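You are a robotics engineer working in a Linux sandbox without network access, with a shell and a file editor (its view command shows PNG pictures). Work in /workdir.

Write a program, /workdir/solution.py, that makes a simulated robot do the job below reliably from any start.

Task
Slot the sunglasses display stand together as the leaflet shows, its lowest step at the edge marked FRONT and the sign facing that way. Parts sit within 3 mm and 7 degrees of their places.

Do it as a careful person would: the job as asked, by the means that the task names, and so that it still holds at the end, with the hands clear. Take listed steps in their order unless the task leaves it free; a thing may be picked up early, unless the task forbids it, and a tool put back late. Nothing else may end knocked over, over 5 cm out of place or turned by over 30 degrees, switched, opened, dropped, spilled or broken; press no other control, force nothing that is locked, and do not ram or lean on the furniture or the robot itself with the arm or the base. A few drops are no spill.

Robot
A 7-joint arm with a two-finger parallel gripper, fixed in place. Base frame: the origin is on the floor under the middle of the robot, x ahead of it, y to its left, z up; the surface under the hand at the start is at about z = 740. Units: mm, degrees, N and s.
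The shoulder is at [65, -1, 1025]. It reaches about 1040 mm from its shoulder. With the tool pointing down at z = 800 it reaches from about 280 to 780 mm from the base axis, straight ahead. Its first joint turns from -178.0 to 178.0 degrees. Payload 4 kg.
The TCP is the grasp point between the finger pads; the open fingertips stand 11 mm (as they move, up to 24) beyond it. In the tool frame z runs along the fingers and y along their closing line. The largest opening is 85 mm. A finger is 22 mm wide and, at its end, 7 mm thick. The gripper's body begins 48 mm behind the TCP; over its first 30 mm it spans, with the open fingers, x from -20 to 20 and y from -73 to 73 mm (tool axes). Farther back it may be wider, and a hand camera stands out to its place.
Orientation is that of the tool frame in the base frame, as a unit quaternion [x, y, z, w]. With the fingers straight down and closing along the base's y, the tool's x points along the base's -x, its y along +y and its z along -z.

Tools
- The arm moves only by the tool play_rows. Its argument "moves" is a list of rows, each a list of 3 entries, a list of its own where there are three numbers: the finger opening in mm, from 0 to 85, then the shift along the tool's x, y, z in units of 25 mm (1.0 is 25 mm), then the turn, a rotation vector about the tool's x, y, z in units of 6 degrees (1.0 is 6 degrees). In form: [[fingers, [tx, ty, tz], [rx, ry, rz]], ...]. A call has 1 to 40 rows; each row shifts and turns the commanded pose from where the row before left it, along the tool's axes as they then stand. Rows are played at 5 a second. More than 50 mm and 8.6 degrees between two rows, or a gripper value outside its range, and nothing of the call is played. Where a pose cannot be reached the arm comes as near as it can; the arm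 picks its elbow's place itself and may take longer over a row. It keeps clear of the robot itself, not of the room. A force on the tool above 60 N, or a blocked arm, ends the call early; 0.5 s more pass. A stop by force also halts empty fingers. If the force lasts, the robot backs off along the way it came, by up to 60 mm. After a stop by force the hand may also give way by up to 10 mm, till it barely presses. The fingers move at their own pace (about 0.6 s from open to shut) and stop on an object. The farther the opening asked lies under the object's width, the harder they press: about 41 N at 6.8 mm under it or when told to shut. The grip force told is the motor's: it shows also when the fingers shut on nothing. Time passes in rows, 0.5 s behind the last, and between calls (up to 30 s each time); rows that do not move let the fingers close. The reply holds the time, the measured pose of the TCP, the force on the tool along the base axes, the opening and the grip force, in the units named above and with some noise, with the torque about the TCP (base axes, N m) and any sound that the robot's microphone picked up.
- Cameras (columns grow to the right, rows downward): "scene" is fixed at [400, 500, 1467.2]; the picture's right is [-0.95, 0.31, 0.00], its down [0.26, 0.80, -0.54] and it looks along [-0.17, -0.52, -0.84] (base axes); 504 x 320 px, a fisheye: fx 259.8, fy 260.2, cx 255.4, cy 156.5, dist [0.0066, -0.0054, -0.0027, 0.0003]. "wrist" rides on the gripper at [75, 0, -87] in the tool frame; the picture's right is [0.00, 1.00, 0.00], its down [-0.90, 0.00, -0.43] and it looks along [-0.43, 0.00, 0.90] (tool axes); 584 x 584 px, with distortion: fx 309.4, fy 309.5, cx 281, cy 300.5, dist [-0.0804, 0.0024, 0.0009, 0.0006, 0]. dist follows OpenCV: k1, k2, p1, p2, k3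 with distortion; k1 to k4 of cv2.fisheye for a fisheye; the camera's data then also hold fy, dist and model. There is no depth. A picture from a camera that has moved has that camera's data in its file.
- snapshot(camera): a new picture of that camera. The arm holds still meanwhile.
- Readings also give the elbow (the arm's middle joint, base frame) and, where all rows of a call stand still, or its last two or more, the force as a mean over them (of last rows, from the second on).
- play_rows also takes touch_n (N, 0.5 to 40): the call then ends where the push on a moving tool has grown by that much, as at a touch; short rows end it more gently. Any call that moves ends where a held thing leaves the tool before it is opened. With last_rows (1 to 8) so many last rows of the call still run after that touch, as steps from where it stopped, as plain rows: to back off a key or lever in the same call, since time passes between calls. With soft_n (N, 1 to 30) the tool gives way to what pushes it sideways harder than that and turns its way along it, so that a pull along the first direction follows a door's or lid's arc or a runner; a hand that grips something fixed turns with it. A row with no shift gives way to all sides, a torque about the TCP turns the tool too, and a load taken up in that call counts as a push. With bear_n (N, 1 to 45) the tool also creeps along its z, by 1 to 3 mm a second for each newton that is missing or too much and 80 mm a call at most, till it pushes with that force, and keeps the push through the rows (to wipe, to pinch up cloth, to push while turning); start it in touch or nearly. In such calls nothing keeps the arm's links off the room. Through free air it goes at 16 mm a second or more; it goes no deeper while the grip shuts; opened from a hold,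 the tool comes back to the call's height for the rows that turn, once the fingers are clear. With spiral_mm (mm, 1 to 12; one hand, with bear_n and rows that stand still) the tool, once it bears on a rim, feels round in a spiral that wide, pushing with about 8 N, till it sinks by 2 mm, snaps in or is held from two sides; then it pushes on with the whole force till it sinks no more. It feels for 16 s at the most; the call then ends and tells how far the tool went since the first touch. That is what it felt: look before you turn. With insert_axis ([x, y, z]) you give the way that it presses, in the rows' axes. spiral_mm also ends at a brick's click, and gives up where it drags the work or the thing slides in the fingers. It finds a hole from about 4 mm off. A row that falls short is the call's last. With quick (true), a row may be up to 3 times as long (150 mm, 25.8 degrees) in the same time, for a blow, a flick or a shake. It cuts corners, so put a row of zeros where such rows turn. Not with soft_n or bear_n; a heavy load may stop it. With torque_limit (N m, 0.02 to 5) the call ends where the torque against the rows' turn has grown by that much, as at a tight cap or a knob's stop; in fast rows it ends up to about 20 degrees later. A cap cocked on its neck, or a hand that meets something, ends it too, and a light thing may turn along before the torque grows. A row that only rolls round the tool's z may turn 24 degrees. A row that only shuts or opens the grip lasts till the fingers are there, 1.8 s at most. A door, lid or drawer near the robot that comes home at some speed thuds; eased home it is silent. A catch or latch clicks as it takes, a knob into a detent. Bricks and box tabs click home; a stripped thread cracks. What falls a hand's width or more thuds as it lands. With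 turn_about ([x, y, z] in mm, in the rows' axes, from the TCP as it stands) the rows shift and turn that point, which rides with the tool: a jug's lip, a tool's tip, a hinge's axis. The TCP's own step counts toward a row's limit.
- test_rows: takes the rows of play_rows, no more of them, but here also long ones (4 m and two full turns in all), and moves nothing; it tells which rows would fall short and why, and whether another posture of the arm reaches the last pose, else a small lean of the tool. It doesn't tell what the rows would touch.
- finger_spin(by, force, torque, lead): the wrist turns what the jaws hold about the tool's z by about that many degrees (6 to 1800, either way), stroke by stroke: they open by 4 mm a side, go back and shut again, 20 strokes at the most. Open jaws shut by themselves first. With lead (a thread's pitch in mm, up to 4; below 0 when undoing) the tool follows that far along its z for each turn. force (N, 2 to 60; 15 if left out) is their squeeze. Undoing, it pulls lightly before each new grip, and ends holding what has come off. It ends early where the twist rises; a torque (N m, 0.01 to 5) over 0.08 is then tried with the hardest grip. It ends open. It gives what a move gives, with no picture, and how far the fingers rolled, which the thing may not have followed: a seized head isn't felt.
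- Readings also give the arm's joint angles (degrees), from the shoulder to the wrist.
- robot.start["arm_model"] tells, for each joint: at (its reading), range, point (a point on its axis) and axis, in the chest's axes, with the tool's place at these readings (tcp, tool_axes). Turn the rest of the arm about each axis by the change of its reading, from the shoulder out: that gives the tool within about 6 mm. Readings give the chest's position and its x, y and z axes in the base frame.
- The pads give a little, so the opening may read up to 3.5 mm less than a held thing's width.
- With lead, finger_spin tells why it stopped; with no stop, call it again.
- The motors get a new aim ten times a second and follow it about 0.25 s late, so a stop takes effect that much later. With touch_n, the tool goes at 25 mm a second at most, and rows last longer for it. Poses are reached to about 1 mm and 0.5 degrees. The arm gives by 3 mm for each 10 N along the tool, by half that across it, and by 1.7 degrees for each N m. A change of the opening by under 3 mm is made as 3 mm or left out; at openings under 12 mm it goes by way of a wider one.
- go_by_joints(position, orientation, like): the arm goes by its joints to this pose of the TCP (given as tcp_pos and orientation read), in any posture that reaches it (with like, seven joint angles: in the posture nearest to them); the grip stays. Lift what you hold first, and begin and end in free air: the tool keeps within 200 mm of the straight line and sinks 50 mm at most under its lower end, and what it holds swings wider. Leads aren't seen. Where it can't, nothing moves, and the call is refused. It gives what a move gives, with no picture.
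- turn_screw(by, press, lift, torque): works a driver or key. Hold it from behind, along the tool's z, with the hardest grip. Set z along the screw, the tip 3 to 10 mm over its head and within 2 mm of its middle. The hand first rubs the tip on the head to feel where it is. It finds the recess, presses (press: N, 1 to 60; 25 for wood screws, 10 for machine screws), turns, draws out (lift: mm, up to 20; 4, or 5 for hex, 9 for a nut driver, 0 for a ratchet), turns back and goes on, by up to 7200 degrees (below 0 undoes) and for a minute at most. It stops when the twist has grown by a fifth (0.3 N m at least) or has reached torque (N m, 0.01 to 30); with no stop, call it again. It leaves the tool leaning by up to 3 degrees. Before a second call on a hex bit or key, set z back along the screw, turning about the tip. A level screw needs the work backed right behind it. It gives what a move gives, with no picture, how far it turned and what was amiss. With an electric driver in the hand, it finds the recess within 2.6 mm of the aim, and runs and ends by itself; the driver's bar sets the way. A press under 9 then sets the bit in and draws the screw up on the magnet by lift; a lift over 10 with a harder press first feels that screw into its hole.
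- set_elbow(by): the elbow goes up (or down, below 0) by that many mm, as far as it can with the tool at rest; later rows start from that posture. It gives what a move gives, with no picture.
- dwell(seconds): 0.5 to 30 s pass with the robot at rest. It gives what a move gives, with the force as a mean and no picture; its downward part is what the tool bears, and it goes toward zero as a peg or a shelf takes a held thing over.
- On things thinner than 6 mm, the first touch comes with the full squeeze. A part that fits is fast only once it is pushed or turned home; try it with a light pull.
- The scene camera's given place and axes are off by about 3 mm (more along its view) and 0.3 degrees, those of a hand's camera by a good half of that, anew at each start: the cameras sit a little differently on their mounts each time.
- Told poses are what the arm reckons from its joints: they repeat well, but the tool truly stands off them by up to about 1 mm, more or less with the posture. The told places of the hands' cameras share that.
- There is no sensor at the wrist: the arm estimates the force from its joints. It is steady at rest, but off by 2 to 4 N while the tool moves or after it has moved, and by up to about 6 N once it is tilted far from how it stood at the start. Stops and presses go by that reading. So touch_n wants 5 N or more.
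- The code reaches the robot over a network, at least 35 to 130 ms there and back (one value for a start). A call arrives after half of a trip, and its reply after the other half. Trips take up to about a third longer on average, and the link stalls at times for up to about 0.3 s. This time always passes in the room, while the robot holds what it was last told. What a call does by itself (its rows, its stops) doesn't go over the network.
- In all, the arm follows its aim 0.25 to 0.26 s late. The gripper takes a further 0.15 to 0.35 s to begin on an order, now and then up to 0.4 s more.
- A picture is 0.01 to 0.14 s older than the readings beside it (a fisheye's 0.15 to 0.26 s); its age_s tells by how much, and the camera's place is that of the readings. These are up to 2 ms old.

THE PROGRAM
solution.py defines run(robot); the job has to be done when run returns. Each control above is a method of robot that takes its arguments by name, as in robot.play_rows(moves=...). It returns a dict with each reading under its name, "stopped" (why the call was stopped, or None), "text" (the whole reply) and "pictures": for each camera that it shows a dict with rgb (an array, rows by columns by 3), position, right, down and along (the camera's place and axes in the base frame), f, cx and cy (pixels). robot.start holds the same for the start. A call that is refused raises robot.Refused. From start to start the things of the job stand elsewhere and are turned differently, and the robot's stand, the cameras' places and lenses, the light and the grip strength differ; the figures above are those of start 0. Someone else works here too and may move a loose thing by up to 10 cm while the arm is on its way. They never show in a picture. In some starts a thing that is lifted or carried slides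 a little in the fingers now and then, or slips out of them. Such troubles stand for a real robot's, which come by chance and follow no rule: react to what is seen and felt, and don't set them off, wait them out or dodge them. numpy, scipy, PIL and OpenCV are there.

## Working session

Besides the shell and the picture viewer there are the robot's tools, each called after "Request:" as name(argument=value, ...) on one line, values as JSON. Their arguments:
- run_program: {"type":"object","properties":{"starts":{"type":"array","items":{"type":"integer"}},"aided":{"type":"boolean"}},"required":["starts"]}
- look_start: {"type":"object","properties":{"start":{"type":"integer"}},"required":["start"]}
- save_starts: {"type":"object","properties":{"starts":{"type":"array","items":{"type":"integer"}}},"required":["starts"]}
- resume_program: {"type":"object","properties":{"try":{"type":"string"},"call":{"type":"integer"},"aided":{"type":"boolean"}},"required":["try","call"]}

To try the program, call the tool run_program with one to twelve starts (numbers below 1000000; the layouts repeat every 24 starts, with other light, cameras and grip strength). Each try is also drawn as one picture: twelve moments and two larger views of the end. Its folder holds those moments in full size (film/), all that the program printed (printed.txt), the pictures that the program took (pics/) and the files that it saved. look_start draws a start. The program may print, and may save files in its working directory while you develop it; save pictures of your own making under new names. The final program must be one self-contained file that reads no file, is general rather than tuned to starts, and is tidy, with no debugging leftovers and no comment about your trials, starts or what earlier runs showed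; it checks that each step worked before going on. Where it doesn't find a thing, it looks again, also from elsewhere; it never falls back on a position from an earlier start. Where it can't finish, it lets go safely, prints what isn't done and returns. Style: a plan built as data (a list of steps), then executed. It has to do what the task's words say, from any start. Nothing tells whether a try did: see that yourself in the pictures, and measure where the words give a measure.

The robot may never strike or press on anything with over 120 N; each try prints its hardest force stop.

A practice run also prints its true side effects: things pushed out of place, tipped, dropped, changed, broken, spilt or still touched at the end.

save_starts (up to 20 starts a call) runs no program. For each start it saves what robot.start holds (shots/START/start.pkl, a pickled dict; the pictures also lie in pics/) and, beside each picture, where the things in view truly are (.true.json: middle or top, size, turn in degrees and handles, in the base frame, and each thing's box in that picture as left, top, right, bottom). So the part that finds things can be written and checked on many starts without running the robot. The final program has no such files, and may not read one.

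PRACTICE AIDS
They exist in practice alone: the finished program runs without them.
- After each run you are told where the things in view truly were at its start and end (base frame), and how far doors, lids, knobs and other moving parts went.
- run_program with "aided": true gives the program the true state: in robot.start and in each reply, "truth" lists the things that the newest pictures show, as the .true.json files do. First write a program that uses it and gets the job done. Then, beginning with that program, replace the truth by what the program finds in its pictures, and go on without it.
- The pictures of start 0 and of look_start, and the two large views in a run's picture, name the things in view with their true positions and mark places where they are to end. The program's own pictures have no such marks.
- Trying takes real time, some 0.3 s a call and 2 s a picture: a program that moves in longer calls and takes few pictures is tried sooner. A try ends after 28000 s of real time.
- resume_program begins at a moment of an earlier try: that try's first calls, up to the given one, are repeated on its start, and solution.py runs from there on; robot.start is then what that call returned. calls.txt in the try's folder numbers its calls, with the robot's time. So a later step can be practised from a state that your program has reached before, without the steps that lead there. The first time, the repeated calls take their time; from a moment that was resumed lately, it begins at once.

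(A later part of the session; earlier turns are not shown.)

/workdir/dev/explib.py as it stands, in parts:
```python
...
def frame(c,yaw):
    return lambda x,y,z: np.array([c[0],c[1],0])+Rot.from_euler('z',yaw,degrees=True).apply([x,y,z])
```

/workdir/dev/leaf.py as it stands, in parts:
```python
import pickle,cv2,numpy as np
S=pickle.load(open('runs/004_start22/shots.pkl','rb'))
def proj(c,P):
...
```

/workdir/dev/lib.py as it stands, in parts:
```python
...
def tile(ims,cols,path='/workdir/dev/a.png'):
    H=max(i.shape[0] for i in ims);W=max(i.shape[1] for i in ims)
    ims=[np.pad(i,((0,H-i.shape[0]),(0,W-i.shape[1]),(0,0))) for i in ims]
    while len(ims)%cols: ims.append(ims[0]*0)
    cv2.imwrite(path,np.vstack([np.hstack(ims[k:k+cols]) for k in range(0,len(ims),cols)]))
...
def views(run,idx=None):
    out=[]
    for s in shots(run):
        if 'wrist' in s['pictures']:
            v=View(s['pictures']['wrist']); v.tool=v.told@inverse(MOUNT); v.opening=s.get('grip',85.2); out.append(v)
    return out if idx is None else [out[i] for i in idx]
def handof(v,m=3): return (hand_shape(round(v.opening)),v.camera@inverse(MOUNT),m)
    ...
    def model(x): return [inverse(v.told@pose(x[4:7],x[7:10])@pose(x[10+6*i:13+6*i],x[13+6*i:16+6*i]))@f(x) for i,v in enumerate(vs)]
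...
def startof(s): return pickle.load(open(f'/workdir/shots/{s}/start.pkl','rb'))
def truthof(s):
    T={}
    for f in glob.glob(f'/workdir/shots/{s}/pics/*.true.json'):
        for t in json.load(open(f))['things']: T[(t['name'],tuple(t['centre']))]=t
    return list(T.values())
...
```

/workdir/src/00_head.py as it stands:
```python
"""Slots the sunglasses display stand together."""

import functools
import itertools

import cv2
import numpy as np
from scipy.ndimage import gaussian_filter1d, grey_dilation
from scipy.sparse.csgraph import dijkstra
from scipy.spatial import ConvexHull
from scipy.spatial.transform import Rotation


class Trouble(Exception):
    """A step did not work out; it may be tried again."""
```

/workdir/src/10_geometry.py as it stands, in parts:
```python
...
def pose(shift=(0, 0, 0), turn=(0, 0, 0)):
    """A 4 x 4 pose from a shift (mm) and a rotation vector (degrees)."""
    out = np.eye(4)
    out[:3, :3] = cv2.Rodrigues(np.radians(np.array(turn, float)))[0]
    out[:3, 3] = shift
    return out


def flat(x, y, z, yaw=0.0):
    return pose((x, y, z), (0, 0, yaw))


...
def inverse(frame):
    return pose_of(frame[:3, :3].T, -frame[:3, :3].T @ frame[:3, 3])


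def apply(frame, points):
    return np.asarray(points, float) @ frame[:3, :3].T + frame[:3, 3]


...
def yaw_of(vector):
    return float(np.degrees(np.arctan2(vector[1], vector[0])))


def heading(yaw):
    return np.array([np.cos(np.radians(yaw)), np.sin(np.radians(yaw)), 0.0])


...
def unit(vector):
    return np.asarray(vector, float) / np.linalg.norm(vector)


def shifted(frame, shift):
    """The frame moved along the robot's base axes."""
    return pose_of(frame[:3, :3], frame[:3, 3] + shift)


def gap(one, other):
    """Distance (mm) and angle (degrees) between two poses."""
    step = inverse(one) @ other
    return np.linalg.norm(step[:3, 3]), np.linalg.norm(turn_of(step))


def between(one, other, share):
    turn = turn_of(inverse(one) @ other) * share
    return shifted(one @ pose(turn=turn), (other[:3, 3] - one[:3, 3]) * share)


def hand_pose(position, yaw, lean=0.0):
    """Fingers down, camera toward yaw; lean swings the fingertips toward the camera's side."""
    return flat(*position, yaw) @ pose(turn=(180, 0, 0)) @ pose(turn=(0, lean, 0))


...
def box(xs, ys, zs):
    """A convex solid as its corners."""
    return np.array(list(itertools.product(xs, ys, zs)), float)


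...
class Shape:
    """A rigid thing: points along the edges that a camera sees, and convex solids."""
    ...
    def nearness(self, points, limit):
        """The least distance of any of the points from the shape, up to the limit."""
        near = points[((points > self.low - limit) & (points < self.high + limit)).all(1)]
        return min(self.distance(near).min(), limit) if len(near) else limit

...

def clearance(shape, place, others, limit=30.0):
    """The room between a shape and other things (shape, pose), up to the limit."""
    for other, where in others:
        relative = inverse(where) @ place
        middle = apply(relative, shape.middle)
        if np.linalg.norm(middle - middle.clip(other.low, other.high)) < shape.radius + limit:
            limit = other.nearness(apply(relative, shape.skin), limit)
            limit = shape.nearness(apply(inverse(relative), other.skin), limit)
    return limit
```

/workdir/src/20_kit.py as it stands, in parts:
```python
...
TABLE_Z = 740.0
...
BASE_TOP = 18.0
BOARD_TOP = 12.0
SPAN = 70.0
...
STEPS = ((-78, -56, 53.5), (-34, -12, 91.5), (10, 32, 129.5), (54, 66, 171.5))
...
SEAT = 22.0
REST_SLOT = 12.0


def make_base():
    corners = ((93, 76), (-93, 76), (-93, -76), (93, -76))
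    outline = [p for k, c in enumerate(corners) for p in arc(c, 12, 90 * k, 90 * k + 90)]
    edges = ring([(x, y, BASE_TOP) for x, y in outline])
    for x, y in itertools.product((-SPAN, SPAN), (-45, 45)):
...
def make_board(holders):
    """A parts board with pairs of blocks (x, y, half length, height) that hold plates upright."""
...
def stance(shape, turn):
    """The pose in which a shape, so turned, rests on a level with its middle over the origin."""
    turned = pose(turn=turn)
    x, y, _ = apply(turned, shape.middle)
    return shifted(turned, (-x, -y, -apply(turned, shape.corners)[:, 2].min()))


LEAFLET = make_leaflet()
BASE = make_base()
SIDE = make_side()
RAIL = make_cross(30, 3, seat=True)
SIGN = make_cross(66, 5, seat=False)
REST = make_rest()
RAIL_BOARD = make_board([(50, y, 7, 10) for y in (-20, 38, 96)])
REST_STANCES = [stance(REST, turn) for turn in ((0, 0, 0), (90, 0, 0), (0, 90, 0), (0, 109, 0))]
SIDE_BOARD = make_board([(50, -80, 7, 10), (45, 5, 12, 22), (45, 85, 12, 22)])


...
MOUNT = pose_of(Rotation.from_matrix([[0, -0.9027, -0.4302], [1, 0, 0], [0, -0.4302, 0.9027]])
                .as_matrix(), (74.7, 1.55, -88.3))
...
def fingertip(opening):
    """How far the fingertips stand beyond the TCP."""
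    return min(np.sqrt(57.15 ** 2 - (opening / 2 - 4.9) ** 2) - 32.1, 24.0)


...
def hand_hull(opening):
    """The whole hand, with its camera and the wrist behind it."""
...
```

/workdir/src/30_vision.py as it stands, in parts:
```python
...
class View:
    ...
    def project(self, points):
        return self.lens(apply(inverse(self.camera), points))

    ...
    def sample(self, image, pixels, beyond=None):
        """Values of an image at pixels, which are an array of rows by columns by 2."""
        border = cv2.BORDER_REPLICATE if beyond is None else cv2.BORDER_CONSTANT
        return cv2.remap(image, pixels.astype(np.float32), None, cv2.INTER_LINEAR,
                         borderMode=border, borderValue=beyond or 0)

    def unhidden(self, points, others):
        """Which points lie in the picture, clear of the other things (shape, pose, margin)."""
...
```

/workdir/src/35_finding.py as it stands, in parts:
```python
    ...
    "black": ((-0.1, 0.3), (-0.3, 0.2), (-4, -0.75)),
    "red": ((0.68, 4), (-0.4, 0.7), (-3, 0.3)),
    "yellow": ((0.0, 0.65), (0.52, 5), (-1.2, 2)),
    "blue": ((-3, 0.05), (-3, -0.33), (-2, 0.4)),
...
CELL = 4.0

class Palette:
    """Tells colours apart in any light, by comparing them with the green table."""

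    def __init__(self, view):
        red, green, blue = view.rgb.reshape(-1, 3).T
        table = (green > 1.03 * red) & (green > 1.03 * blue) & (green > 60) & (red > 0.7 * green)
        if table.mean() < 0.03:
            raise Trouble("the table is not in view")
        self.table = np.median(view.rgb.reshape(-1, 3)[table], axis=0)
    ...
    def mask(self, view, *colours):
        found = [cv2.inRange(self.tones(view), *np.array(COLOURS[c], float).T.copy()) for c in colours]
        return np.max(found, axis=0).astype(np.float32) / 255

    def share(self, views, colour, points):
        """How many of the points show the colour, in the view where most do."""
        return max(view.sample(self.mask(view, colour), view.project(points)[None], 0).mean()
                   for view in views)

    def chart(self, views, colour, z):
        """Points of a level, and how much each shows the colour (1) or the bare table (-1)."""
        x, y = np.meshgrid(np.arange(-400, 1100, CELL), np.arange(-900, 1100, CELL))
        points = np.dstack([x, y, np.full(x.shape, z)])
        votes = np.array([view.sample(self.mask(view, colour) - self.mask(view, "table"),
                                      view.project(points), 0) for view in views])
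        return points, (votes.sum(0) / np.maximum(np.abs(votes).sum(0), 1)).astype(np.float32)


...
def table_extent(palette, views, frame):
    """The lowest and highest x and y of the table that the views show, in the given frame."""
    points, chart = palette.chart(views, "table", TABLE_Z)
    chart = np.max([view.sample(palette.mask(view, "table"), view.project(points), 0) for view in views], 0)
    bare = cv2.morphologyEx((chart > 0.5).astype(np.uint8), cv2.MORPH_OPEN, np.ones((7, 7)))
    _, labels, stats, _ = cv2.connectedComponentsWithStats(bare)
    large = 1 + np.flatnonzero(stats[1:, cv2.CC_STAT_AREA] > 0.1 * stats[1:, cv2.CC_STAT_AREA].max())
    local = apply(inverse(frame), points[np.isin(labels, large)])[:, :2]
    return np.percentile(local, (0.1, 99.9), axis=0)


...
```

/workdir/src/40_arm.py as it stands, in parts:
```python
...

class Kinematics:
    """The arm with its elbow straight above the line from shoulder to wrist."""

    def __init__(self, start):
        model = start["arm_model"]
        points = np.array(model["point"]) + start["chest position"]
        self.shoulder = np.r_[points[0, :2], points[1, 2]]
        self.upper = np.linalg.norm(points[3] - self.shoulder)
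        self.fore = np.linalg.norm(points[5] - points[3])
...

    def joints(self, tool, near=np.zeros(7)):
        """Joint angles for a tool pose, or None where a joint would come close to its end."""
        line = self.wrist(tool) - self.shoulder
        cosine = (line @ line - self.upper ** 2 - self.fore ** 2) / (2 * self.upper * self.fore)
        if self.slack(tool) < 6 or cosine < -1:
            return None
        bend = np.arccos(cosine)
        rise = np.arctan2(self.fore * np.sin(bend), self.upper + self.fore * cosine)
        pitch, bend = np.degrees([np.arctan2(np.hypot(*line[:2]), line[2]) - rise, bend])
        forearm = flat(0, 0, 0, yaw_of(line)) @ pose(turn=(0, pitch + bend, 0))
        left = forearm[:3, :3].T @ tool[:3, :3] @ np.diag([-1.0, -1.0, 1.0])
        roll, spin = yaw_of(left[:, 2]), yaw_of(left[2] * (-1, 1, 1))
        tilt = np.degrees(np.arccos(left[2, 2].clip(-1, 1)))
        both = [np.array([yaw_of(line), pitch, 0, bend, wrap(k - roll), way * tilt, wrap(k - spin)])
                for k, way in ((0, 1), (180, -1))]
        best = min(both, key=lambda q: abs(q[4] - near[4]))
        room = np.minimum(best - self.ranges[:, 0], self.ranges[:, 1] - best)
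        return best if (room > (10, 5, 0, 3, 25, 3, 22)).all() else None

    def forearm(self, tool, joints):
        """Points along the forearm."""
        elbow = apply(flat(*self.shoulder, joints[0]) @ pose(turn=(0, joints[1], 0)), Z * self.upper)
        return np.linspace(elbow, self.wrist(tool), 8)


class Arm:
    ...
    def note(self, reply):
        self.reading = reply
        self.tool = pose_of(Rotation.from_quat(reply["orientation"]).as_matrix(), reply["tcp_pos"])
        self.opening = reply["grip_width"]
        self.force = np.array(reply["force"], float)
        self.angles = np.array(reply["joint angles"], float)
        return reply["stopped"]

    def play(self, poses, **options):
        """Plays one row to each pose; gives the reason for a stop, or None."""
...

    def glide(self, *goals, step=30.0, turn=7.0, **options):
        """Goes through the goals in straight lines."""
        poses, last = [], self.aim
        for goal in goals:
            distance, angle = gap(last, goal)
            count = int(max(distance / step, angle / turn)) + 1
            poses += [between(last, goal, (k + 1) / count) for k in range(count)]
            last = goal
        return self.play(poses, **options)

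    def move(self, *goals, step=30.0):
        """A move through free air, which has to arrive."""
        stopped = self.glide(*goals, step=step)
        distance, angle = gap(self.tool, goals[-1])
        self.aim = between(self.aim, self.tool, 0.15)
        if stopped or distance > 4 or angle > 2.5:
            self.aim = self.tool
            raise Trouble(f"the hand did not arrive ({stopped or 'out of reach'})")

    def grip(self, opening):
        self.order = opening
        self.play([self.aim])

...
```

View /workdir/dev/a.png

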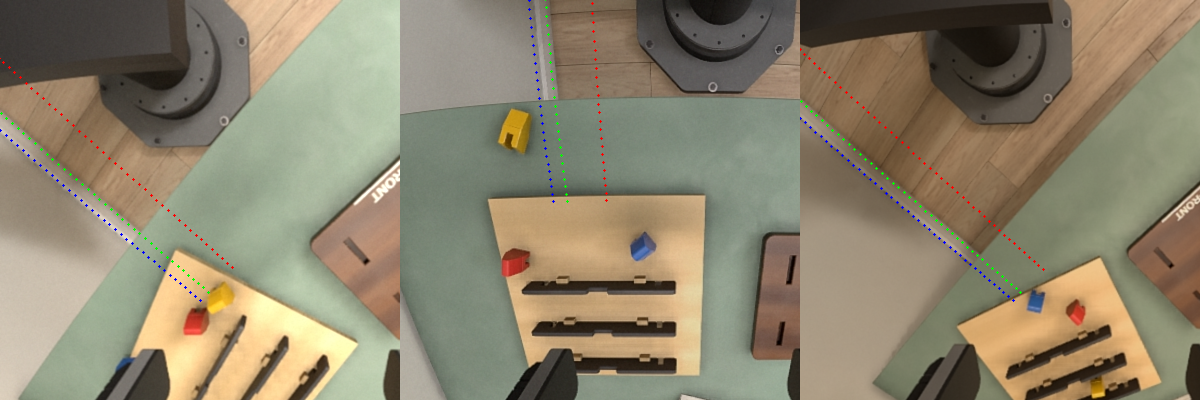

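```bash
cd /workdir; python3 - <<'E'
p='src/35_finding.py'; s=open(p).read()
s=s.replace('"red": ((0.68, 4), (-0.4, 0.7), (-3, 0.3))','"red": ((0.66, 4), (-0.4, 0.7), (-2.0, 0.3))')
s=s.replace('"yellow": ((0.0, 0.65), (0.52, 5), (-1.2, 2))','"yellow": ((0.0, 0.62), (0.55, 5), (-1.0, 2))')
s=s.replace('''    def share(self, views, colour, points):
        """How many of the points show the colour, in the view where most do."""
        return max(view.sample(self.mask(view, colour), view.project(points)[None], 0).mean()
                   for view in views)
''','''    def share(self, view, points, *colours):
        """How many of the points show one of the colours."""
        return view.sample(self.mask(view, *colours), view.project(points)[None], 0).mean()
''')
s=s.replace('''    points, chart = palette.chart(views, "table", TABLE_Z)
    chart = np.max''','''    points = level_points(TABLE_Z)
    chart = np.max''')
s=s.replace('''        x, y = np.meshgrid(np.arange(-400, 1100, CELL), np.arange(-900, 1100, CELL))
        points = np.dstack([x, y, np.full(x.shape, z)])
''','''        points = level_points(z)
''')
s=s.replace('''class Palette:''','''def level_points(z):
    x, y = np.meshgrid(np.arange(-400, 1100, CELL), np.arange(-900, 1100, CELL))
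    return np.dstack([x, y, np.full(x.shape, z)])


class Palette:''')
open(p,'w').write(s)

p='src/40_arm.py'; s=open(p).read()
i=s.index('    def move(self'); j=s.index('    def grip(')
s=s[:i]+'''    def move(self, goal, step=30.0, **options):
        """A straight move through free air, which has to arrive."""
        for _ in range(2):
            stopped = self.glide(goal, step=step, **options)
            distance, angle = gap(self.tool, goal)
            if stopped:
                raise Trouble(f"a move was {stopped}")
            if distance < 2 and angle < 1.2:
                self.aim = between(self.aim, self.tool, 0.15)
                return
            self.aim = self.tool
        raise Trouble("the hand did not get to its place")

    def follow(self, path):
        """Goes along a path in short stretches, and keeps the elbow up."""
        for goal in path:
            start = self.aim
            distance, angle = gap(start, goal)
            count = int(max(distance / 450, angle / 60)) + 1
            for k in range(count):
                self.move(between(start, goal, (k + 1) / count))
                if abs(self.angles[2]) > 18:
                    self.note(self.robot.set_elbow(by=150))

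    def feel(self, goal, step=2.0):
        """Goes slowly toward the goal; tells whether something was touched."""
        stopped = self.glide(goal, step=step, touch_n=TOUCH)
        if stopped and "force" not in stopped:
            raise Trouble(f"a move was {stopped}")
        return bool(stopped)

    def holds(self, width):
        return abs(self.opening - width) < 3.5 and self.reading["finger_force"] > 8

'''+s[j:]
s=s.replace('''class Kinematics:''','''TOUCH = 6.0


class Kinematics:''')
s=s.replace('''    def glide(self, *goals, step=30.0, turn=7.0, **options):
        """Goes through the goals in straight lines."""
        poses, last = [], self.aim
        for goal in goals:
            distance, angle = gap(last, goal)
            count = int(max(distance / step, angle / turn)) + 1
            poses += [between(last, goal, (k + 1) / count) for k in range(count)]
            last = goal
        return self.play(poses, **options)
''','''    def glide(self, goal, step, **options):
        distance, angle = gap(self.aim, goal)
        count = int(max(distance / step, angle / 7)) + 1
        return self.play([between(self.aim, goal, (k + 1) / count) for k in range(count)], **options)
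''')
open(p,'w').write(s)

p='src/20_kit.py'; s=open(p).read()
s=s.replace("REST_SLOT = 12.0\n","REST_SLOT = 12.0\nSIDE_FOOT = 6.6\nCROSS_FOOT = -29.1\nRAIL_HOLDERS = (-20, 38, 96)\nSIDE_HOLDERS = (5, 85)\nSIGN_HOLDER = -80\n")
s=s.replace("RAIL_BOARD = make_board([(50, y, 7, 10) for y in (-20, 38, 96)])\nREST_STANCES = [stance(REST, turn) for turn in ((0, 0, 0), (90, 0, 0), (0, 90, 0), (0, 109, 0))]\nSIDE_BOARD = make_board([(50, -80, 7, 10), (45, 5, 12, 22), (45, 85, 12, 22)])",
"REST_STANCES = [stance(REST, turn) for turn in ((0, 0, 0), (90, 0, 0), (0, 90, 0), (0, 109, 0))]\nRAIL_BOARD = make_board([(50, y, 7, 10) for y in RAIL_HOLDERS])\nSIDE_BOARD = make_board([(50, SIGN_HOLDER, 7, 10)] + [(45, y, 12, 22) for y in SIDE_HOLDERS])")
open(p,'w').write(s)
E
cat > src/45_plan.py <<'E'
# ---------------------------------------------------------------- kinds of parts and the plan

Grasp = collections.namedtuple("Grasp", "hand width opening cost")
Kind = collections.namedtuple("Kind", "name shape colours grasps entry reversible")
Step = collections.namedtuple("Step", "name kind place onto")


def pinch(tips, width, opening, cost):
    """A grasp from the pose of the shut fingertips in the part's frame."""
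    return Grasp(tips @ pose((0, 0, -fingertip(width))), width, opening, cost)


def face_grasps(spots, width, openings):
    """Grasps from above on a part's two faces, with the fingertips at the spots (x, z)."""
    grasps = [pinch(hand_pose((x, 0, z + abs(lean) / 5), yaw, lean), width, opening,
                    abs(x) / 5 + abs(lean) / 4 + (openings[0] - opening))
              for (x, z), lean, yaw, opening in
              itertools.product(spots, (0, 12, -12, 24, 34), (180, 0), openings)]
    return sorted(grasps, key=lambda grasp: grasp.cost)


def post_grasps():
    """Grasps on the edges of a side's post, leaning for the sake of reach."""
    return [Grasp(hand_pose((66, 0, 160), yaw, lean), 24, 40, cost) for cost, (yaw, lean) in
            enumerate(((90, 28), (90, 36), (90, 18), (-90, -20), (90, 5), (-90, 5), (-90, 25)))]


def rest_handles():
    """Grasps from all round on a nose rest, by its gables, by its flanks or by its ends."""
    pairs = ((flat(0, 0, 17), 20, 0), (flat(0, 0, 13, 90), 22, 1), (pose((0, 0, 20), (90, 0, 0)), 40, 12))
    return [pinch(frame @ hand_pose((0, 0, 0), yaw, lean) @ pose((0, 0, depth)), width, width + 9,
                  cost + 1.5 * (5 - depth))
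            for (frame, width, cost), yaw, lean, depth in
            itertools.product(pairs, (0, 180), range(0, 360, 5), (5, 2.5, 0, -2.5))]


def rest_kind(colour):
    return Kind(f"{colour} nose rest", REST, (colour,), face_grasps([(0, 22)], 20, (30, 26)), 20, True)


def across(step):
    """Where a rail or the sign sits in the notches of one of the sides' steps."""
    _, y, top = STEPS[step]
    return flat(0, y, SIDE_FOOT + top + CROSS_FOOT)


SIDE_KIND = Kind("side", SIDE, ("teal",), post_grasps(), 12, False)
RAIL_KIND = Kind("rail", RAIL, ("black", "brown"), face_grasps(
    [(x, 4) for x in (0, -14, 14, -27, 27)] + [(x, 12.5) for x in (-45, 45)], 6, (18, 14)), 30, True)
SIGN_KIND = Kind("sign", SIGN, (), face_grasps([(0, 38), (-25, 38), (25, 38)], 6, (18,)), 30, False)
REST_KINDS = [rest_kind(colour) for colour in ("red", "yellow", "blue")]
REST_HANDLES = rest_handles()
ON_SEAT = flat(0, 0, SEAT - REST_SLOT)
SIDES = ("left side", "right side")

# The leaflet's steps, with each part's place in the frame of the base, whose FRONT is toward -y.
PLAN = [
    Step("left side", SIDE_KIND, flat(-SPAN, 0, SIDE_FOOT, 90), ()),
    Step("right side", SIDE_KIND, flat(SPAN, 0, SIDE_FOOT, 90), ()),
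    Step("lowest rail", RAIL_KIND, across(0), SIDES),
    Step("middle rail", RAIL_KIND, across(1), SIDES),
    Step("top rail", RAIL_KIND, across(2), SIDES),
    Step("red nose rest", REST_KINDS[0], across(0) @ ON_SEAT, ("lowest rail",)),
    Step("yellow nose rest", REST_KINDS[1], across(1) @ ON_SEAT, ("middle rail",)),
    Step("blue nose rest", REST_KINDS[2], across(2) @ ON_SEAT, ("top rail",)),
    Step("sign", SIGN_KIND, across(3), SIDES),
]
E
cat > src/50_scene.py <<'E'
# ---------------------------------------------------------------- the scene and ways through it

APPROACH = 60.0
LIFT = 32.0
WAY_ROOM = 15.0
TIGHT_ROOM = 1.2
LEANS = (-38.0, 64.0)
FOREARM_RADIUS = 52.0
HALF_TURN = flat(0, 0, 0, 180)
TABLE = Shape([], [box((-1500, 1500), (-1500, 1500), (-300, 0))])
WALL = Shape([], [box((0, 300), (-1500, 1500), (-300, 1500))])
COLUMN = Shape([], [box((-75, 75), (-75, 75), (-300, 90))])


class Thing:
    """Something in the scene. A part has a kind; in the hand it has a grasp and a hold, which is
    its pose in the tool's frame; in the stand it has the step that put it there."""

    def __init__(self, shape, place, kind=None):
        self.shape, self.place, self.kind = shape, place, kind
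        self.grasp = self.hold = self.step = None
        self.measured = False

    @property
    def middle(self):
        return apply(self.place, self.shape.middle)


def lean_of(tool):
    """The hand's lean toward the camera's side, and its lean along the fingers' closing line."""
    return np.degrees([np.arctan2(tool[2, 0], -tool[2, 2]), np.arcsin(tool[2, 1].clip(-1, 1))])


def way_length(one, other):
    distance, angle = gap(one, other)
    return distance + 3.0 * angle


class Scene:
    """What is known of the things around the arm."""

    def __init__(self, model):
        self.model = model
        self.fixtures = {"table": Thing(TABLE, flat(0, 0, TABLE_Z)),
                         "column": Thing(COLUMN, pose(model.shoulder))}
        self.loose, self.built, self.load = [], {}, None
        self.table_frame = self.table_extent = None

    @property
    def base(self):
        return self.fixtures["base"]

    @property
    def stand(self):
        return [self.base] + list(self.built.values())

    def others(self, *without):
        things = [*self.fixtures.values(), *self.loose, *self.built.values()]
        return [(thing.shape, thing.place) for thing in things if thing not in without]

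    def on_table(self, point, margin=0.0):
        local = apply(inverse(self.table_frame), point)[:2]
        return (local > self.table_extent[0] + margin).all() and (local < self.table_extent[1] - margin).all()

    def levels(self, point):
        """The heights on which a thing at about this point may rest."""
        levels = [TABLE_Z]
        for thing in self.fixtures.values():
            top = {BASE: BASE_TOP, RAIL_BOARD: BOARD_TOP, SIDE_BOARD: BOARD_TOP}.get(thing.shape)
            if top and (np.abs(apply(inverse(thing.place), point)[:2]) < thing.shape.high[:2] + 15).all():
                levels.append(TABLE_Z + top)
        return levels

    def goal(self, step):
        """Where a step's part belongs, given how the parts under it stand."""
        goals = [part.place @ inverse(part.step.place) @ step.place
                 for part in map(self.built.get, step.onto)] or [self.base.place @ step.place]
        return between(goals[0], goals[-1], 0.5)

    def goals(self, step):
        goal = self.goal(step)
        return [goal, goal @ HALF_TURN] if step.kind.reversible else [goal]

    def room(self, tool, opening, limit, part=None, hold=None):
        """The room around hand and forearm, and around the part if it is held; -1 out of reach."""
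        joints = self.model.joints(tool)
        if joints is None:
            return -1.0
        others = self.others(part)
        limit = clearance(hand_hull(round(opening)), tool, others, limit, TIGHT_ROOM / 2)
        if hold is not None and limit > 0:
            limit = clearance(part.shape, tool @ hold, others, limit, TIGHT_ROOM / 2)
        forearm = self.model.forearm(tool, joints)
        for shape, place in others:
            if shape is not COLUMN and limit > 0:
                limit = shape.nearness(apply(inverse(place), forearm), limit + FOREARM_RADIUS) - FOREARM_RADIUS
        return limit

    # ---- paths

    def waypoints(self, ends):
        points = []
        for end in ends:
            inward = -heading(self.model.bearing(end[:3, 3]))
            upright = hand_pose(end[:3, 3], yaw_of(np.cross(Z, end[:3, 1])))
            for tool in [end, upright] if gap(end, upright)[1] > 10 else [end]:
                points += [shifted(tool, rise * Z + pull * inward)
                           for rise in (0, 45, 100, 170, 250) for pull in (0, 90, 190) if rise or pull]
        for bearing in np.linspace(*[self.model.bearing(end[:3, 3]) for end in ends], 3):
            middle = self.model.shoulder + 400 * heading(bearing) + 50 * Z
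            points += [hand_pose(middle, bearing + turn) for turn in (-70, 0, 70)]
        return points

    def path(self, start, goal, opening):
        """The shortest clear path over waypoints; only the legs that it would use are checked."""
        load = (self.load, self.load.hold) if self.load else ()
        ends = [(end[:3, 3], self.room(end, opening, WAY_ROOM, *load)) for end in (start, goal)]
        nodes = [start, goal] + self.waypoints((start, goal))

        def clear(tool):
            need = min(WAY_ROOM, *(max(room - 1, 0.1) + 0.2 * np.linalg.norm(tool[:3, 3] - point)
                                   for point, room in ends))
            return self.room(tool, opening, need + 0.5, *load) >= need

        @functools.cache
        def node_clear(k):
            return k < 2 or clear(nodes[k])

        @functools.cache
        def leg_clear(i, j):
            count = int(way_length(nodes[i], nodes[j]) / 16) + 2
            tools = [between(nodes[i], nodes[j], k / count) for k in range(1, count)]
            coarse_first = sorted(range(len(tools)), key=lambda k: -((k + 1) & -(k + 1)))
            if not all(clear(tools[k]) for k in coarse_first):
                return False
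            return len(tools) < 2 or np.abs(np.diff([self.model.joints(t) for t in tools], axis=0)).max() < 22

        lengths = np.zeros((len(nodes), len(nodes)))
        for i, j in itertools.combinations(range(len(nodes)), 2):
            lengths[i, j] = lengths[j, i] = way_length(nodes[i], nodes[j]) + 60
        for _ in range(1500):
            _, toward = dijkstra(lengths, indices=1, return_predecessors=True)
            if toward[0] < 0:
                break
            order = [0]
            while order[-1] != 1:
                order.append(toward[order[-1]])
            if blocked := [k for k in order if not node_clear(k)]:
                lengths[blocked] = lengths[:, blocked] = 0
            elif leg := next((leg for leg in zip(order, order[1:]) if not leg_clear(*sorted(leg))), None):
                lengths[leg] = lengths[leg[::-1]] = 0
            else:
                return [nodes[k] for k in order[1:]]
        raise Trouble("there is no clear way for the hand")

    def viewpoints(self, target, distance, aside, start, opening):
        """Hand poses from which the camera sees the target past the fingers, the nearest first."""
        ahead = apply(MOUNT, distance * unit((aside, -0.3, 1)))
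        bearing = self.model.bearing(target)
        tools = [(hand_pose(target, bearing + turn, lean) @ pose(-ahead), abs(turn) + 4 * abs(lean - 15))
                 for turn in range(-120, 121, 30) for lean in (15, 0, 30, 45)]
        load = (self.load, self.load.hold) if self.load else ()
        for tool, _ in sorted(tools, key=lambda item: 2 * item[1] + way_length(start, item[0])):
            if self.room(tool, opening, 21, *load) > 20:
                yield tool

    # ---- grasps

    def station_room(self, part, place, grasp, rise):
        """The room for the open hand to come to a part at a place, and to raise it from there."""
        tool, room = place @ grasp.hand, 7.0
        raised = shifted(tool, rise * Z)
        if any(self.model.joints(t) is None for t in (raised, tool @ pose(-APPROACH * Z))):
            return -1.0
        for back in (0, 20, 40, APPROACH):
            if room > 0:
                room = self.room(tool @ pose(-back * Z), grasp.opening, room, part)
        return self.room(raised, grasp.width, room, part, inverse(grasp.hand)) if room > 0 else room

    def best_transfer(self, part, place, grasps, targets, rise):
        """The grasp and the target that suit best, or None; targets(grasp) lists the targets."""
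        best, least = None, np.inf
        for grasp in grasps:
            if grasp.cost >= least:
                break
            here = self.station_room(part, place, grasp, LIFT)
            for target in targets(grasp) if here > TIGHT_ROOM else ():
                room = min(here, self.station_room(part, target, grasp, rise))
                cost = grasp.cost + 3 * (7 - room)
                if room > TIGHT_ROOM and cost < least:
                    best, least = (grasp, target), cost
                if room > min(here - 0.01, 4):
                    break
        return best

    def insertion(self, part, place, step):
        """A grasp that takes the part from a place into the stand, and its place there."""
        if place[2, 2] < 0.9:
            return None
        return self.best_transfer(part, place, part.kind.grasps, lambda _: self.goals(step),
                                  part.kind.entry + 10)

    def free_spots(self, part):
        """Points on the table with room around them, the handiest first."""
        grid = itertools.product(np.arange(-450, 500, 45), np.arange(-185, 150, 45))
        spots = [apply(self.base.place, (x, y, 0)) for x, y in grid]
        others = self.others(part, self.fixtures["table"])
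        spots = [p for p in spots if self.on_table(p, 38) and clearance(REST, pose(p), others, 35) > 34]
        return sorted(spots, key=lambda p: abs(np.linalg.norm((p - self.model.shoulder)[:2]) - 450)
                      + 0.3 * np.linalg.norm(p - part.middle))[:10]

    def spread(self, stance_, spots):
        return [flat(*spot, yaw) @ stance_ for spot in spots for yaw in range(0, 360, 30)]

    def handles(self, place, *also):
        """A rest's grasps with which the hand stays upright enough at all of these places."""
        def cost(grasp):
            leans = np.array([lean_of(p @ grasp.hand) for p in (place, *also)])
            if (leans[:, 0] < LEANS[0]).any() or (leans[:, 0] > LEANS[1]).any() or np.abs(leans[:, 1]).max() > 22:
                return np.inf
            return grasp.cost + (np.abs(leans[:, 0] - 10) ** 2).sum() / 200

        grasps = [grasp._replace(cost=cost(grasp)) for grasp in REST_HANDLES]
        return sorted((grasp for grasp in grasps if grasp.cost < np.inf), key=lambda grasp: grasp.cost)

    def standing_up(self, part, place, spots):
        """A grasp and a place that leave a lying rest on its foot, or so near that it settles."""
        axis = unit(np.cross(place[2, :3], Z))
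        for tilt in (0, 8, 15):
            upright = stance(REST, -tilt * -axis)
            if found := self.best_transfer(part, place, self.handles(place, upright)[:24],
                                           lambda _: self.spread(upright, spots), LIFT):
                return found
        return None

    def shifting(self, part, step, spots):
        """A grasp and a place that leave a rest as it lies, but where it can be got at better."""
        same = max(REST_STANCES, key=lambda s: abs(s[2, 2] * part.place[2, 2]) + np.abs(s[2, :2]) @ np.abs(part.place[2, :2])
                   - (s[2, 2] * part.place[2, 2] < -0.01))
        same = max((same, same @ HALF_TURN), key=lambda s: s[2, :3] @ part.place[2, :3])
        useful = (place for place in self.spread(same, spots[:3]) if self.insertion(part, place, step)
                  or place[2, 2] < 0.9 and self.standing_up(part, place, spots))
        targets = list(itertools.islice(useful, 4))
        return self.best_transfer(part, part.place, self.handles(part.place, same)[:150],
                                  lambda _: targets, LIFT)

    def regrasp(self, part, step):
        """The next move that brings a rest toward being taken from above."""
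        spots = self.free_spots(part)
        lying = part.place[2, 2] < 0.9
        return lying and self.standing_up(part, part.place, spots) or self.shifting(part, step, spots)
E
python3 - <<'E'
p='/workdir/src/10_geometry.py'; s=open(p).read()
s=s.replace('''def clearance(shape, place, others, limit=30.0):
    """The room between a shape and other things (shape, pose), up to the limit."""
    for other, where in others:
''','''def clearance(shape, place, others, limit, least=-np.inf):
    """The room between a shape and other things (shape, pose), exact between least and limit."""
    for other, where in others:
        if limit < least:
            break
''')
open(p,'w').write(s)
p='/workdir/src/00_head.py'; s=open(p).read()
s=s.replace("import functools","import collections\nimport functools")
open(p,'w').write(s)
p='/workdir/src/50_scene.py'; s=open(p).read()
i=s.index("        same = max(REST_STANCES"); j=s.index("        useful = (")
s=s[:i]+'''        same = max((s @ turn for s in REST_STANCES for turn in (pose(), HALF_TURN)),
                   key=lambda s: s[2, :3] @ part.place[2, :3])
'''+s[j:]
s=s.replace("stance(REST, -tilt * -axis)","stance(REST, -tilt * axis)")
open(p,'w').write(s)
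E
cat >> dev/lib.py <<'E'
def truth_scene(s,upto=0):
    st=startof(s); sc=Scene(Kinematics(st)); T=truthof(s)
    b=[t for t in T if t['name']=='display base']
    if not b: return None
    B=flat(*b[0]['centre'][:2],740,b[0]['yaw']); sc.fixtures['base']=Thing(BASE,B)
    sc.table_frame=B; sc.table_extent=np.array([[-590,-226],[595,500]]); sc.fixtures['wall']=Thing(WALL,B@pose((595,0,0)))
    P=B@flat(290,-20,0); Q=B@flat(-350,-20,0); L=B@flat(0,205,0)
    for t in T:
        F=flat(*t['centre'][:2],740,t['yaw'])
        if t['name'].startswith('right'): P=F
        if t['name'].startswith('left'): Q=F
        if 'leaflet' in t['name']: L=F@pose((0,-96,0))
    sc.fixtures.update(p=Thing(RAIL_BOARD,P),q=Thing(SIDE_BOARD,Q),l=Thing(LEAFLET,L))
    sc.loose=[Thing(SIDE,Q@flat(0,y,12),SIDE_KIND) for y in SIDE_HOLDERS]+[Thing(RAIL,P@flat(0,y,12),RAIL_KIND) for y in RAIL_HOLDERS]+[Thing(SIGN,Q@flat(0,-80,12),SIGN_KIND)]
    for k in REST_KINDS:
        t=[t for t in T if t['name']==k.name][0]; z=t['centre'][2]
        i=0 if t['tilt']<20 else 3 if t['tilt']>100 else 2 if z==751 else 1
        sc.loose.append(Thing(REST,flat(*t['centre'][:2],752 if z>765 else 740,t['yaw']+(90 if i==1 else 0))@REST_STANCES[i],k))
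    return sc
E
cat > dev/t.py <<'E'
from lib import *
from multiprocessing import Pool
def one(s):
    sc=truth_scene(s)
    if not sc: return f'{s} -'
    line=f'{s}:'; tool=hand_pose(sc.base.place[:3,3]+(0,0,250),sc.model.bearing(sc.base.place[:3,3]))
    for step in PLAN:
        part=[p for p in sc.loose if p.kind is step.kind][0]; t0=time.time()
        for k in range(4):
            f=sc.insertion(part,part.place,step); fin=bool(f)
            if not f and part.shape is REST: f=sc.regrasp(part,step)
            if not f: line+=' FAIL'; break
            g,target=f
            try:
                p1=sc.path(tool,part.place@g.hand@pose(-APPROACH*Z),g.opening)
                sc.loose.remove(part); sc.load=part; part.hold=inverse(g.hand)
                p2=sc.path(shifted(part.place@g.hand,LIFT*Z),shifted(target@g.hand,(part.kind.entry+10 if fin else LIFT)*Z),g.width)
            except Trouble: line+=' NOPATH'; p1=p2=[]
            line+=f" {'' if fin else '*'}{lean_of(part.place@g.hand)[0]:.0f}"+('' if fin else f">{lean_of(target@g.hand)[0]:.0f}w{g.width}")+f"({len(p1)}{len(p2)})"
            sc.load=None; tool=target@g.hand@pose(-APPROACH*Z); part.place=target
            if fin: break
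            if target[2,2]>.9: part.place=flat(*target[:2,3],740,yaw_of(target[:,0]))
            if part not in sc.loose: sc.loose.append(part)
        if part in sc.loose: sc.loose.remove(part)
        part.place=sc.goal(step); part.step=step; sc.built[step.name]=part; line+=f'[{time.time()-t0:.0f}s]' if time.time()-t0>4 else ''; line+=' |'
    return line
for l in Pool(8).map(one,range(24)): print(l)
E
nproc; time OMP_NUM_THREADS=1 OPENBLAS_NUM_THREADS=1 python3 dev/t.py
```

```text
2
0: 28(13) | 28(22) | 0(12) | 0(22) | 0(23) | 0(22) | FAIL[13s] | 0(12) | 0(12) |
1: 28(12) | 28(22) | 0(12) | 12(22) | 12(24) | 0(22) | 0(22) | 0(12) | 0(12) |
2: 28(12) | 28(22) | 0(12) | 0(22) | 0(22) | 0(22) | 0(22) | 0(12) | 0(12) |
3: 28(12) | 28(22) | 0(13) | 0(23) | 0(23) | 0(23) | FAIL[14s] | 0(22) | 12(12) |
4: 28(12) | 28(22) | 0(12) | 0(22) | 0(23) | FAIL[13s] | 0(22) | 0(22) | 0(12) |
5: 28(12) | 28(23) | 0(12) | 0(23) | 0(22) | FAIL[14s] | *10>10w40(22) NOPATH *-35>55w22(00) NOPATH 0(00)[28s] | 0(22)[10s] | 0(12) |
6: 28(12) | 28(23) | 0(12) | 0(22) | 0(23) | FAIL[14s] | 0(22) | *-5>-5w40(23) NOPATH *-35>55w22(00) NOPATH 0(00)[21s] | 0(12) |
7: 28(12) | 28(22) | 0(12) | 0(22) | 0(22) | *5>5w40(22) *-35>55w22(12) 0(12)[11s] | *-35>55w22(12) 12(12) | *-0>-0w22(11) *-35>55w22(12) 0(12)[8s] | 0(12) |
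8: 28(12) | 28(23) | 0(12) | 0(22) | 24(22)[6s] | FAIL[13s] | 0(22) | 0(22)[9s] | 0(12) |
9 -
10: 28(12) | 28(22) | NOPATH 0(00) | 0(22) | 0(22) | 0(22) | 0(22)[7s] | 0(12) | 0(12) |
11: 28(12) | 28(22) | 0(13) | 0(22) | 0(23) | 0(22) | *-0>-0w40(22) *-30>60w22(11) 0(12)[17s] | 0(22) | 0(12) |
12: 28(12) | 28(23) | 0(12) | 0(22) | 0(23) | FAIL[13s] | FAIL[13s] | *-5>-5w20(23) *-30>60w20(24) NOPATH 0(00)[15s] | 0(12) |
13 -
14: 28(12) | 28(23) | 0(12) | 0(22) | 0(23) | 0(22) | FAIL[13s] | FAIL[13s] | 0(12) |
15: 28(13) | 28(22) | 0(12) | 0(22) | 0(23) | 0(22)[5s] | FAIL[5s] | 0(22)[7s] | 0(12) |
16: 28(12) | 28(22) | 0(12) | 0(22) | 0(22) | FAIL[15s] | 0(22) | *-30>60w22(21) 12(12)[8s] | 0(22) |
17 -
18 -
19: 28(12) | 28(22) | 0(12) | 0(22) | 0(23) | 0(22) | FAIL[12s] | 0(12) | 0(12) |
20 -
21: 28(12) | 28(22) | 0(13) | 0(22) | 0(22) | 0(22) | FAIL[9s] | 0(22) | 0(12) |
22: 28(12) | 28(22) | 0(12) | 0(22) | NOPATH 0(00) | 0(22)[6s] | 0(12) | 0(22) | 0(12) |
23: 28(12) | 28(23) | 0(12) | 0(22) | 0(23) | NOPATH *-35>55w22(00) NOPATH 0(00)[10s] | 0(12) | NOPATH *-30>60w22(00) NOPATH 0(00) | 0(12) |
real	1m29.357s
user	2m53.468s
sys	0m0.300s
```

```bash
cd /workdir; python3 - <<'E'
p='/workdir/src/50_scene.py'; s=open(p).read()
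s=s.replace("stance(REST, -tilt * axis)","stance(REST, tilt * axis)")
s=s.replace('''            need = min(WAY_ROOM, *(max(room - 1, 0.1) + 0.2 * np.linalg.norm(tool[:3, 3] - point)
                                   for point, room in ends))''','''            need = min(WAY_ROOM, *(max(room - 1.5, 0.1) + max(np.linalg.norm(tool[:3, 3] - point) / 5 - 7, 0)
                                   for point, room in ends))''')
open(p,'w').write(s)
E
cp dev/t.py dev/plantest.py; sed -i 's/Pool(8)/Pool(2)/; s/range(24))/[int(a) for a in sys.argv[1:]] or range(24))/' dev/plantest.py
cat > dev/t.py <<'E'
from lib import *
sc=truth_scene(4); part=[p for p in sc.loose if p.kind is REST_KINDS[0]][0]
sc.loose=[part]; sc.fixtures.pop('p')
for i in (1,2,3):
  part.place=sc.base.place@flat(0,-160,0,90)@REST_STANCES[i]
  axis=unit(np.cross(part.place[2,:3],Z))
  for tilt in (0,8,15):
    up=stance(REST,tilt*axis); hs=sc.handles(part.place,up); T=[(TABLE,flat(0,0,740))]
    ok=[(round(lean_of(part.place@g.hand)[0]),round(lean_of(up@g.hand)[0]),round(g.cost),round(clearance(hand_hull(g.opening),part.place@g.hand,T,30),1),round(clearance(hand_hull(g.opening),pose((0,0,740))@up@g.hand,T,30),1)) for g in hs]
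    print(i,tilt,len(hs),[tuple(float(x) for x in o) for o in ok if min(o[3:])>1.2][:6])
t0=time.time(); 
for k in range(100): sc.room(hand_pose((400,300,800+k),0),30,15)
print((time.time()-t0)*10,'ms', len(hand_hull(30).skin))
E
python3 dev/t.py
```

```text
1 0 16 [(-35.0, 55.0, 25.0, 1.5, 2.6), (-30.0, 60.0, 25.0, 2.2, 2.2), (-35.0, 55.0, 29.0, 3.6, 4.0), (-30.0, 60.0, 29.0, 4.4, 3.5), (55.0, -35.0, 32.0, 2.3, 8.7), (-35.0, 55.0, 32.0, 5.6, 5.4)]
1 8 32 [(-20.0, 62.0, 19.0, 1.4, 2.2), (-30.0, 52.0, 22.0, 2.2, 4.0), (-35.0, 47.0, 22.0, 1.5, 4.5), (-25.0, 57.0, 22.0, 3.0, 3.7), (-20.0, 62.0, 23.0, 3.8, 3.4), (50.0, -32.0, 25.0, 1.5, 8.4)]
1 15 40 [(-20.0, 55.0, 16.0, 1.4, 3.2), (-15.0, 60.0, 17.0, 2.2, 3.1), (-25.0, 50.0, 19.0, 3.0, 5.1), (-30.0, 45.0, 19.0, 2.2, 5.6), (-20.0, 55.0, 19.0, 3.8, 4.7), (-35.0, 40.0, 19.0, 1.5, 6.1)]
2 0 16 [(-35.0, 55.0, 24.0, 2.6, 6.6), (-30.0, 60.0, 24.0, 3.3, 6.2), (55.0, -35.0, 28.0, 2.0, 10.7), (-35.0, 55.0, 28.0, 4.7, 8.0), (-30.0, 60.0, 28.0, 5.5, 7.5), (60.0, -30.0, 28.0, 1.5, 11.5)]
2 8 32 [(-25.0, 57.0, 17.0, 1.8, 6.4), (-20.0, 62.0, 18.0, 2.5, 6.3), (-30.0, 52.0, 21.0, 3.3, 8.2), (-35.0, 47.0, 21.0, 2.6, 8.6), (-25.0, 57.0, 21.0, 4.1, 7.8), (45.0, -37.0, 21.0, 1.5, 9.7)]
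2 15 40 [(-25.0, 50.0, 14.0, 1.8, 7.6), (-20.0, 55.0, 15.0, 2.5, 7.4), (-15.0, 60.0, 16.0, 3.3, 7.2), (-25.0, 50.0, 18.0, 4.1, 9.2), (45.0, -30.0, 18.0, 1.5, 11.6), (-30.0, 45.0, 18.0, 3.3, 9.7)]
3 0 0 []
3 8 4 [(64.0, -37.0, 37.0, 2.1, 13.7)]
3 15 12 [(-34.0, 60.0, 26.0, 2.6, 8.5), (59.0, -35.0, 30.0, 1.4, 13.0), (-34.0, 60.0, 30.0, 4.7, 9.7), (59.0, -35.0, 33.0, 2.7, 15.0), (-34.0, 60.0, 33.0, 6.8, 11.0), (64.0, -30.0, 34.0, 2.1, 15.9)]
0.4369831085205078 ms 1886
```

```bash
cd /workdir; sed -i 's/for tilt in (0, 8, 15):/for tilt in (8, 16):/' src/50_scene.py; time OMP_NUM_THREADS=1 OPENBLAS_NUM_THREADS=1 python3 dev/plantest.py 0 3 4 5 6 7 8 10 11 12 14 15 16 19 21 22 23 | cut -d'|' -f1,5-8
```

```text
0: 28(13) | 0(23) | 0(22) | *6>6w20(21) *-29>64w20(13) NOPATH 0(00)[4s] | 0(12) 
3: 28(12) | 0(23) | 0(23) | *6>6w20(11) NOPATH *-29>64w20(00) NOPATH 0(00)[5s] | 0(22) 
4: 28(12) | 0(23) | FAIL | 0(22) | 0(22) 
5: 28(12) | 0(22) | *64>-37w20(32) 0(12)[6s] | *10>10w40(22) NOPATH *-25>57w22(00) NOPATH 0(00)[4s] | 0(22) 
6: 28(12) | 0(23) | *64>-37w20(21) 0(12) | 0(22) | *-5>-5w40(23) NOPATH *-20>62w22(00) NOPATH 0(00) 
7: 28(12) | 0(22) | *5>5w40(22) *-25>57w22(12) 0(12) | *-35>47w22(12) 12(12) | *-15>59w22(22) 0(12) 
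8: 28(12) | 24(22) | NOPATH *-29>64w20(00) NOPATH 0(00) | 0(22) | 0(22) 
10: 28(12) | 0(23) | 0(22) | 0(22) | 0(12) 
11: 28(12) | 0(22) | 0(22) | *-0>-0w40(21) *-10>64w22(21) 0(12) | 0(22) 
12: 28(12) | 0(23) | *-29>64w20(23) NOPATH 0(00)[7s] | *4>4w20(22) *-29>64w20(23) NOPATH 0(00)[6s] | *-5>-5w20(23) *-20>62w20(13) NOPATH 0(00)[6s] 
14: 28(12) | 0(23) | 0(22) | *9>9w20(22) NOPATH *-29>64w20(00) NOPATH 0(00) | NOPATH *-29>64w20(00) NOPATH 0(00) 
15: 28(13) | 0(23) | 0(22) | FAIL | 0(22) 
16: 28(12) | 0(22) | NOPATH *-29>64w20(00) NOPATH 0(00) | 0(12) | *-25>57w22(21) 12(12) 
19: 28(12) | 0(22) | 0(22) | *6>6w20(22) *-29>64w20(13) NOPATH 0(00)[5s] | 0(12) 
21: 28(12) | 0(22) | 0(22) | *4>4w20(11) NOPATH *-29>64w20(00) NOPATH 0(00)[5s] | 0(22) 
22: 28(12) | 0(23) | 0(22) | 0(12) | 0(22) 
23: 28(12) | 0(23) | *-30>52w22(22) 0(12) | 0(12) | *-30>52w22(12) 0(12) 
real	1m23.961s
user	2m35.325s
sys	0m0.112s
```

```bash
cd /workdir; python3 - <<'E'
p='/workdir/src/40_arm.py'; s=open(p).read()
i=s.index("        both = ["); j=s.index("    def forearm")
s=s[:i]+'''        joints = np.array([yaw_of(line), pitch, 0, bend, -roll, tilt, -spin])
        room = np.minimum(joints - self.ranges[:, 0], self.ranges[:, 1] - joints)
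        return joints if tilt > 18 and (room > (10, 5, 0, 3, 35, 3, 25)).all() else None

'''+s[j:]
s=s.replace('''    def joints(self, tool, near=np.zeros(7)):
        """Joint angles for a tool pose, or None where a joint would come close to its end."""''','''    def joints(self, tool):
        """Joint angles for a tool pose; None near a joint's end or with the wrist almost straight."""''')
open(p,'w').write(s)
E
time OMP_NUM_THREADS=1 OPENBLAS_NUM_THREADS=1 python3 dev/plantest.py 0 3 5 6 7 8 11 12 14 16 19 21 23 | cut -d'|' -f6-8
```

```text
 0(22) | *6>6w20(21) *-29>64w20(11) 0(13) | 0(12) 
 0(23) | *6>6w20(11) *-34>59w20(11) 0(12) | 0(22) 
 *-29>64w20(22) 0(12) | *10>10w40(22) *-25>57w22(12) 12(12) | 0(22) 
 *64>-37w20(22) 0(12) | 0(22) | *-5>-5w40(23) *-30>52w22(11) 0(12) 
 *5>5w40(22) *-35>47w22(12) 0(12) | *-35>47w22(12) 12(12) | *-0>-0w22(11) *-35>47w22(12) 0(12) 
 FAIL[5s] | 0(22) | 0(22) 
 0(22) | *-0>-0w40(21) *-10>64w22(21) 0(12) | 0(22) 
 *-29>64w20(22) 0(12) | *4>4w20(22) *-29>64w20(21) 0(12) | *-5>-5w20(23) *-20>62w20(11) 0(12) 
 0(22) | *9>9w20(22) *-29>64w20(21) 0(12) | *-29>64w20(11) 0(12) 
 *-29>64w20(22) 0(22) | 0(12) | *-25>57w22(21) 12(12) 
 0(22) | *6>6w20(22) *-29>64w20(12) 0(22) | 0(12) 
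 0(22) | *-29>64w20(22) 0(12) | 0(22) 
 *-30>52w22(22) 0(12) | 0(12) | *-30>52w22(12) 0(12) 
real	0m51.470s
user	1m39.889s
sys	0m0.119s
```

```bash
cd /workdir; cat > dev/t.py <<'E'
from lib import *
ims=[]
S=flat(440,432,752,-77)
for run in ('004_start22','006_start22'):
  for i,v in enumerate(views(run)):
    e=apply(inverse(S),v.eye); c=apply(S,[(-85,0,5),(85,0,60),(0,0,30)])
    if v.unhidden(c,[handof(v)]).all() and abs(e[1])>.3*e[2]:
        y=3*np.sign(e[1]); x,z=np.meshgrid(np.arange(-100,100,.5),np.arange(72,-5,-.5))
        im=v.sample(v.rgb,v.project(apply(S,np.dstack([x,x*0+y,z]))))[...,::-1].astype('u1').copy()
        cv2.putText(im,f'{run[:3]} {i} {e.round()}',(5,12),0,.4,(0,0,255)); ims.append(im)
print(len(ims)); tile(ims[:12],3)
E
python3 dev/t.py
```

```text
2
```

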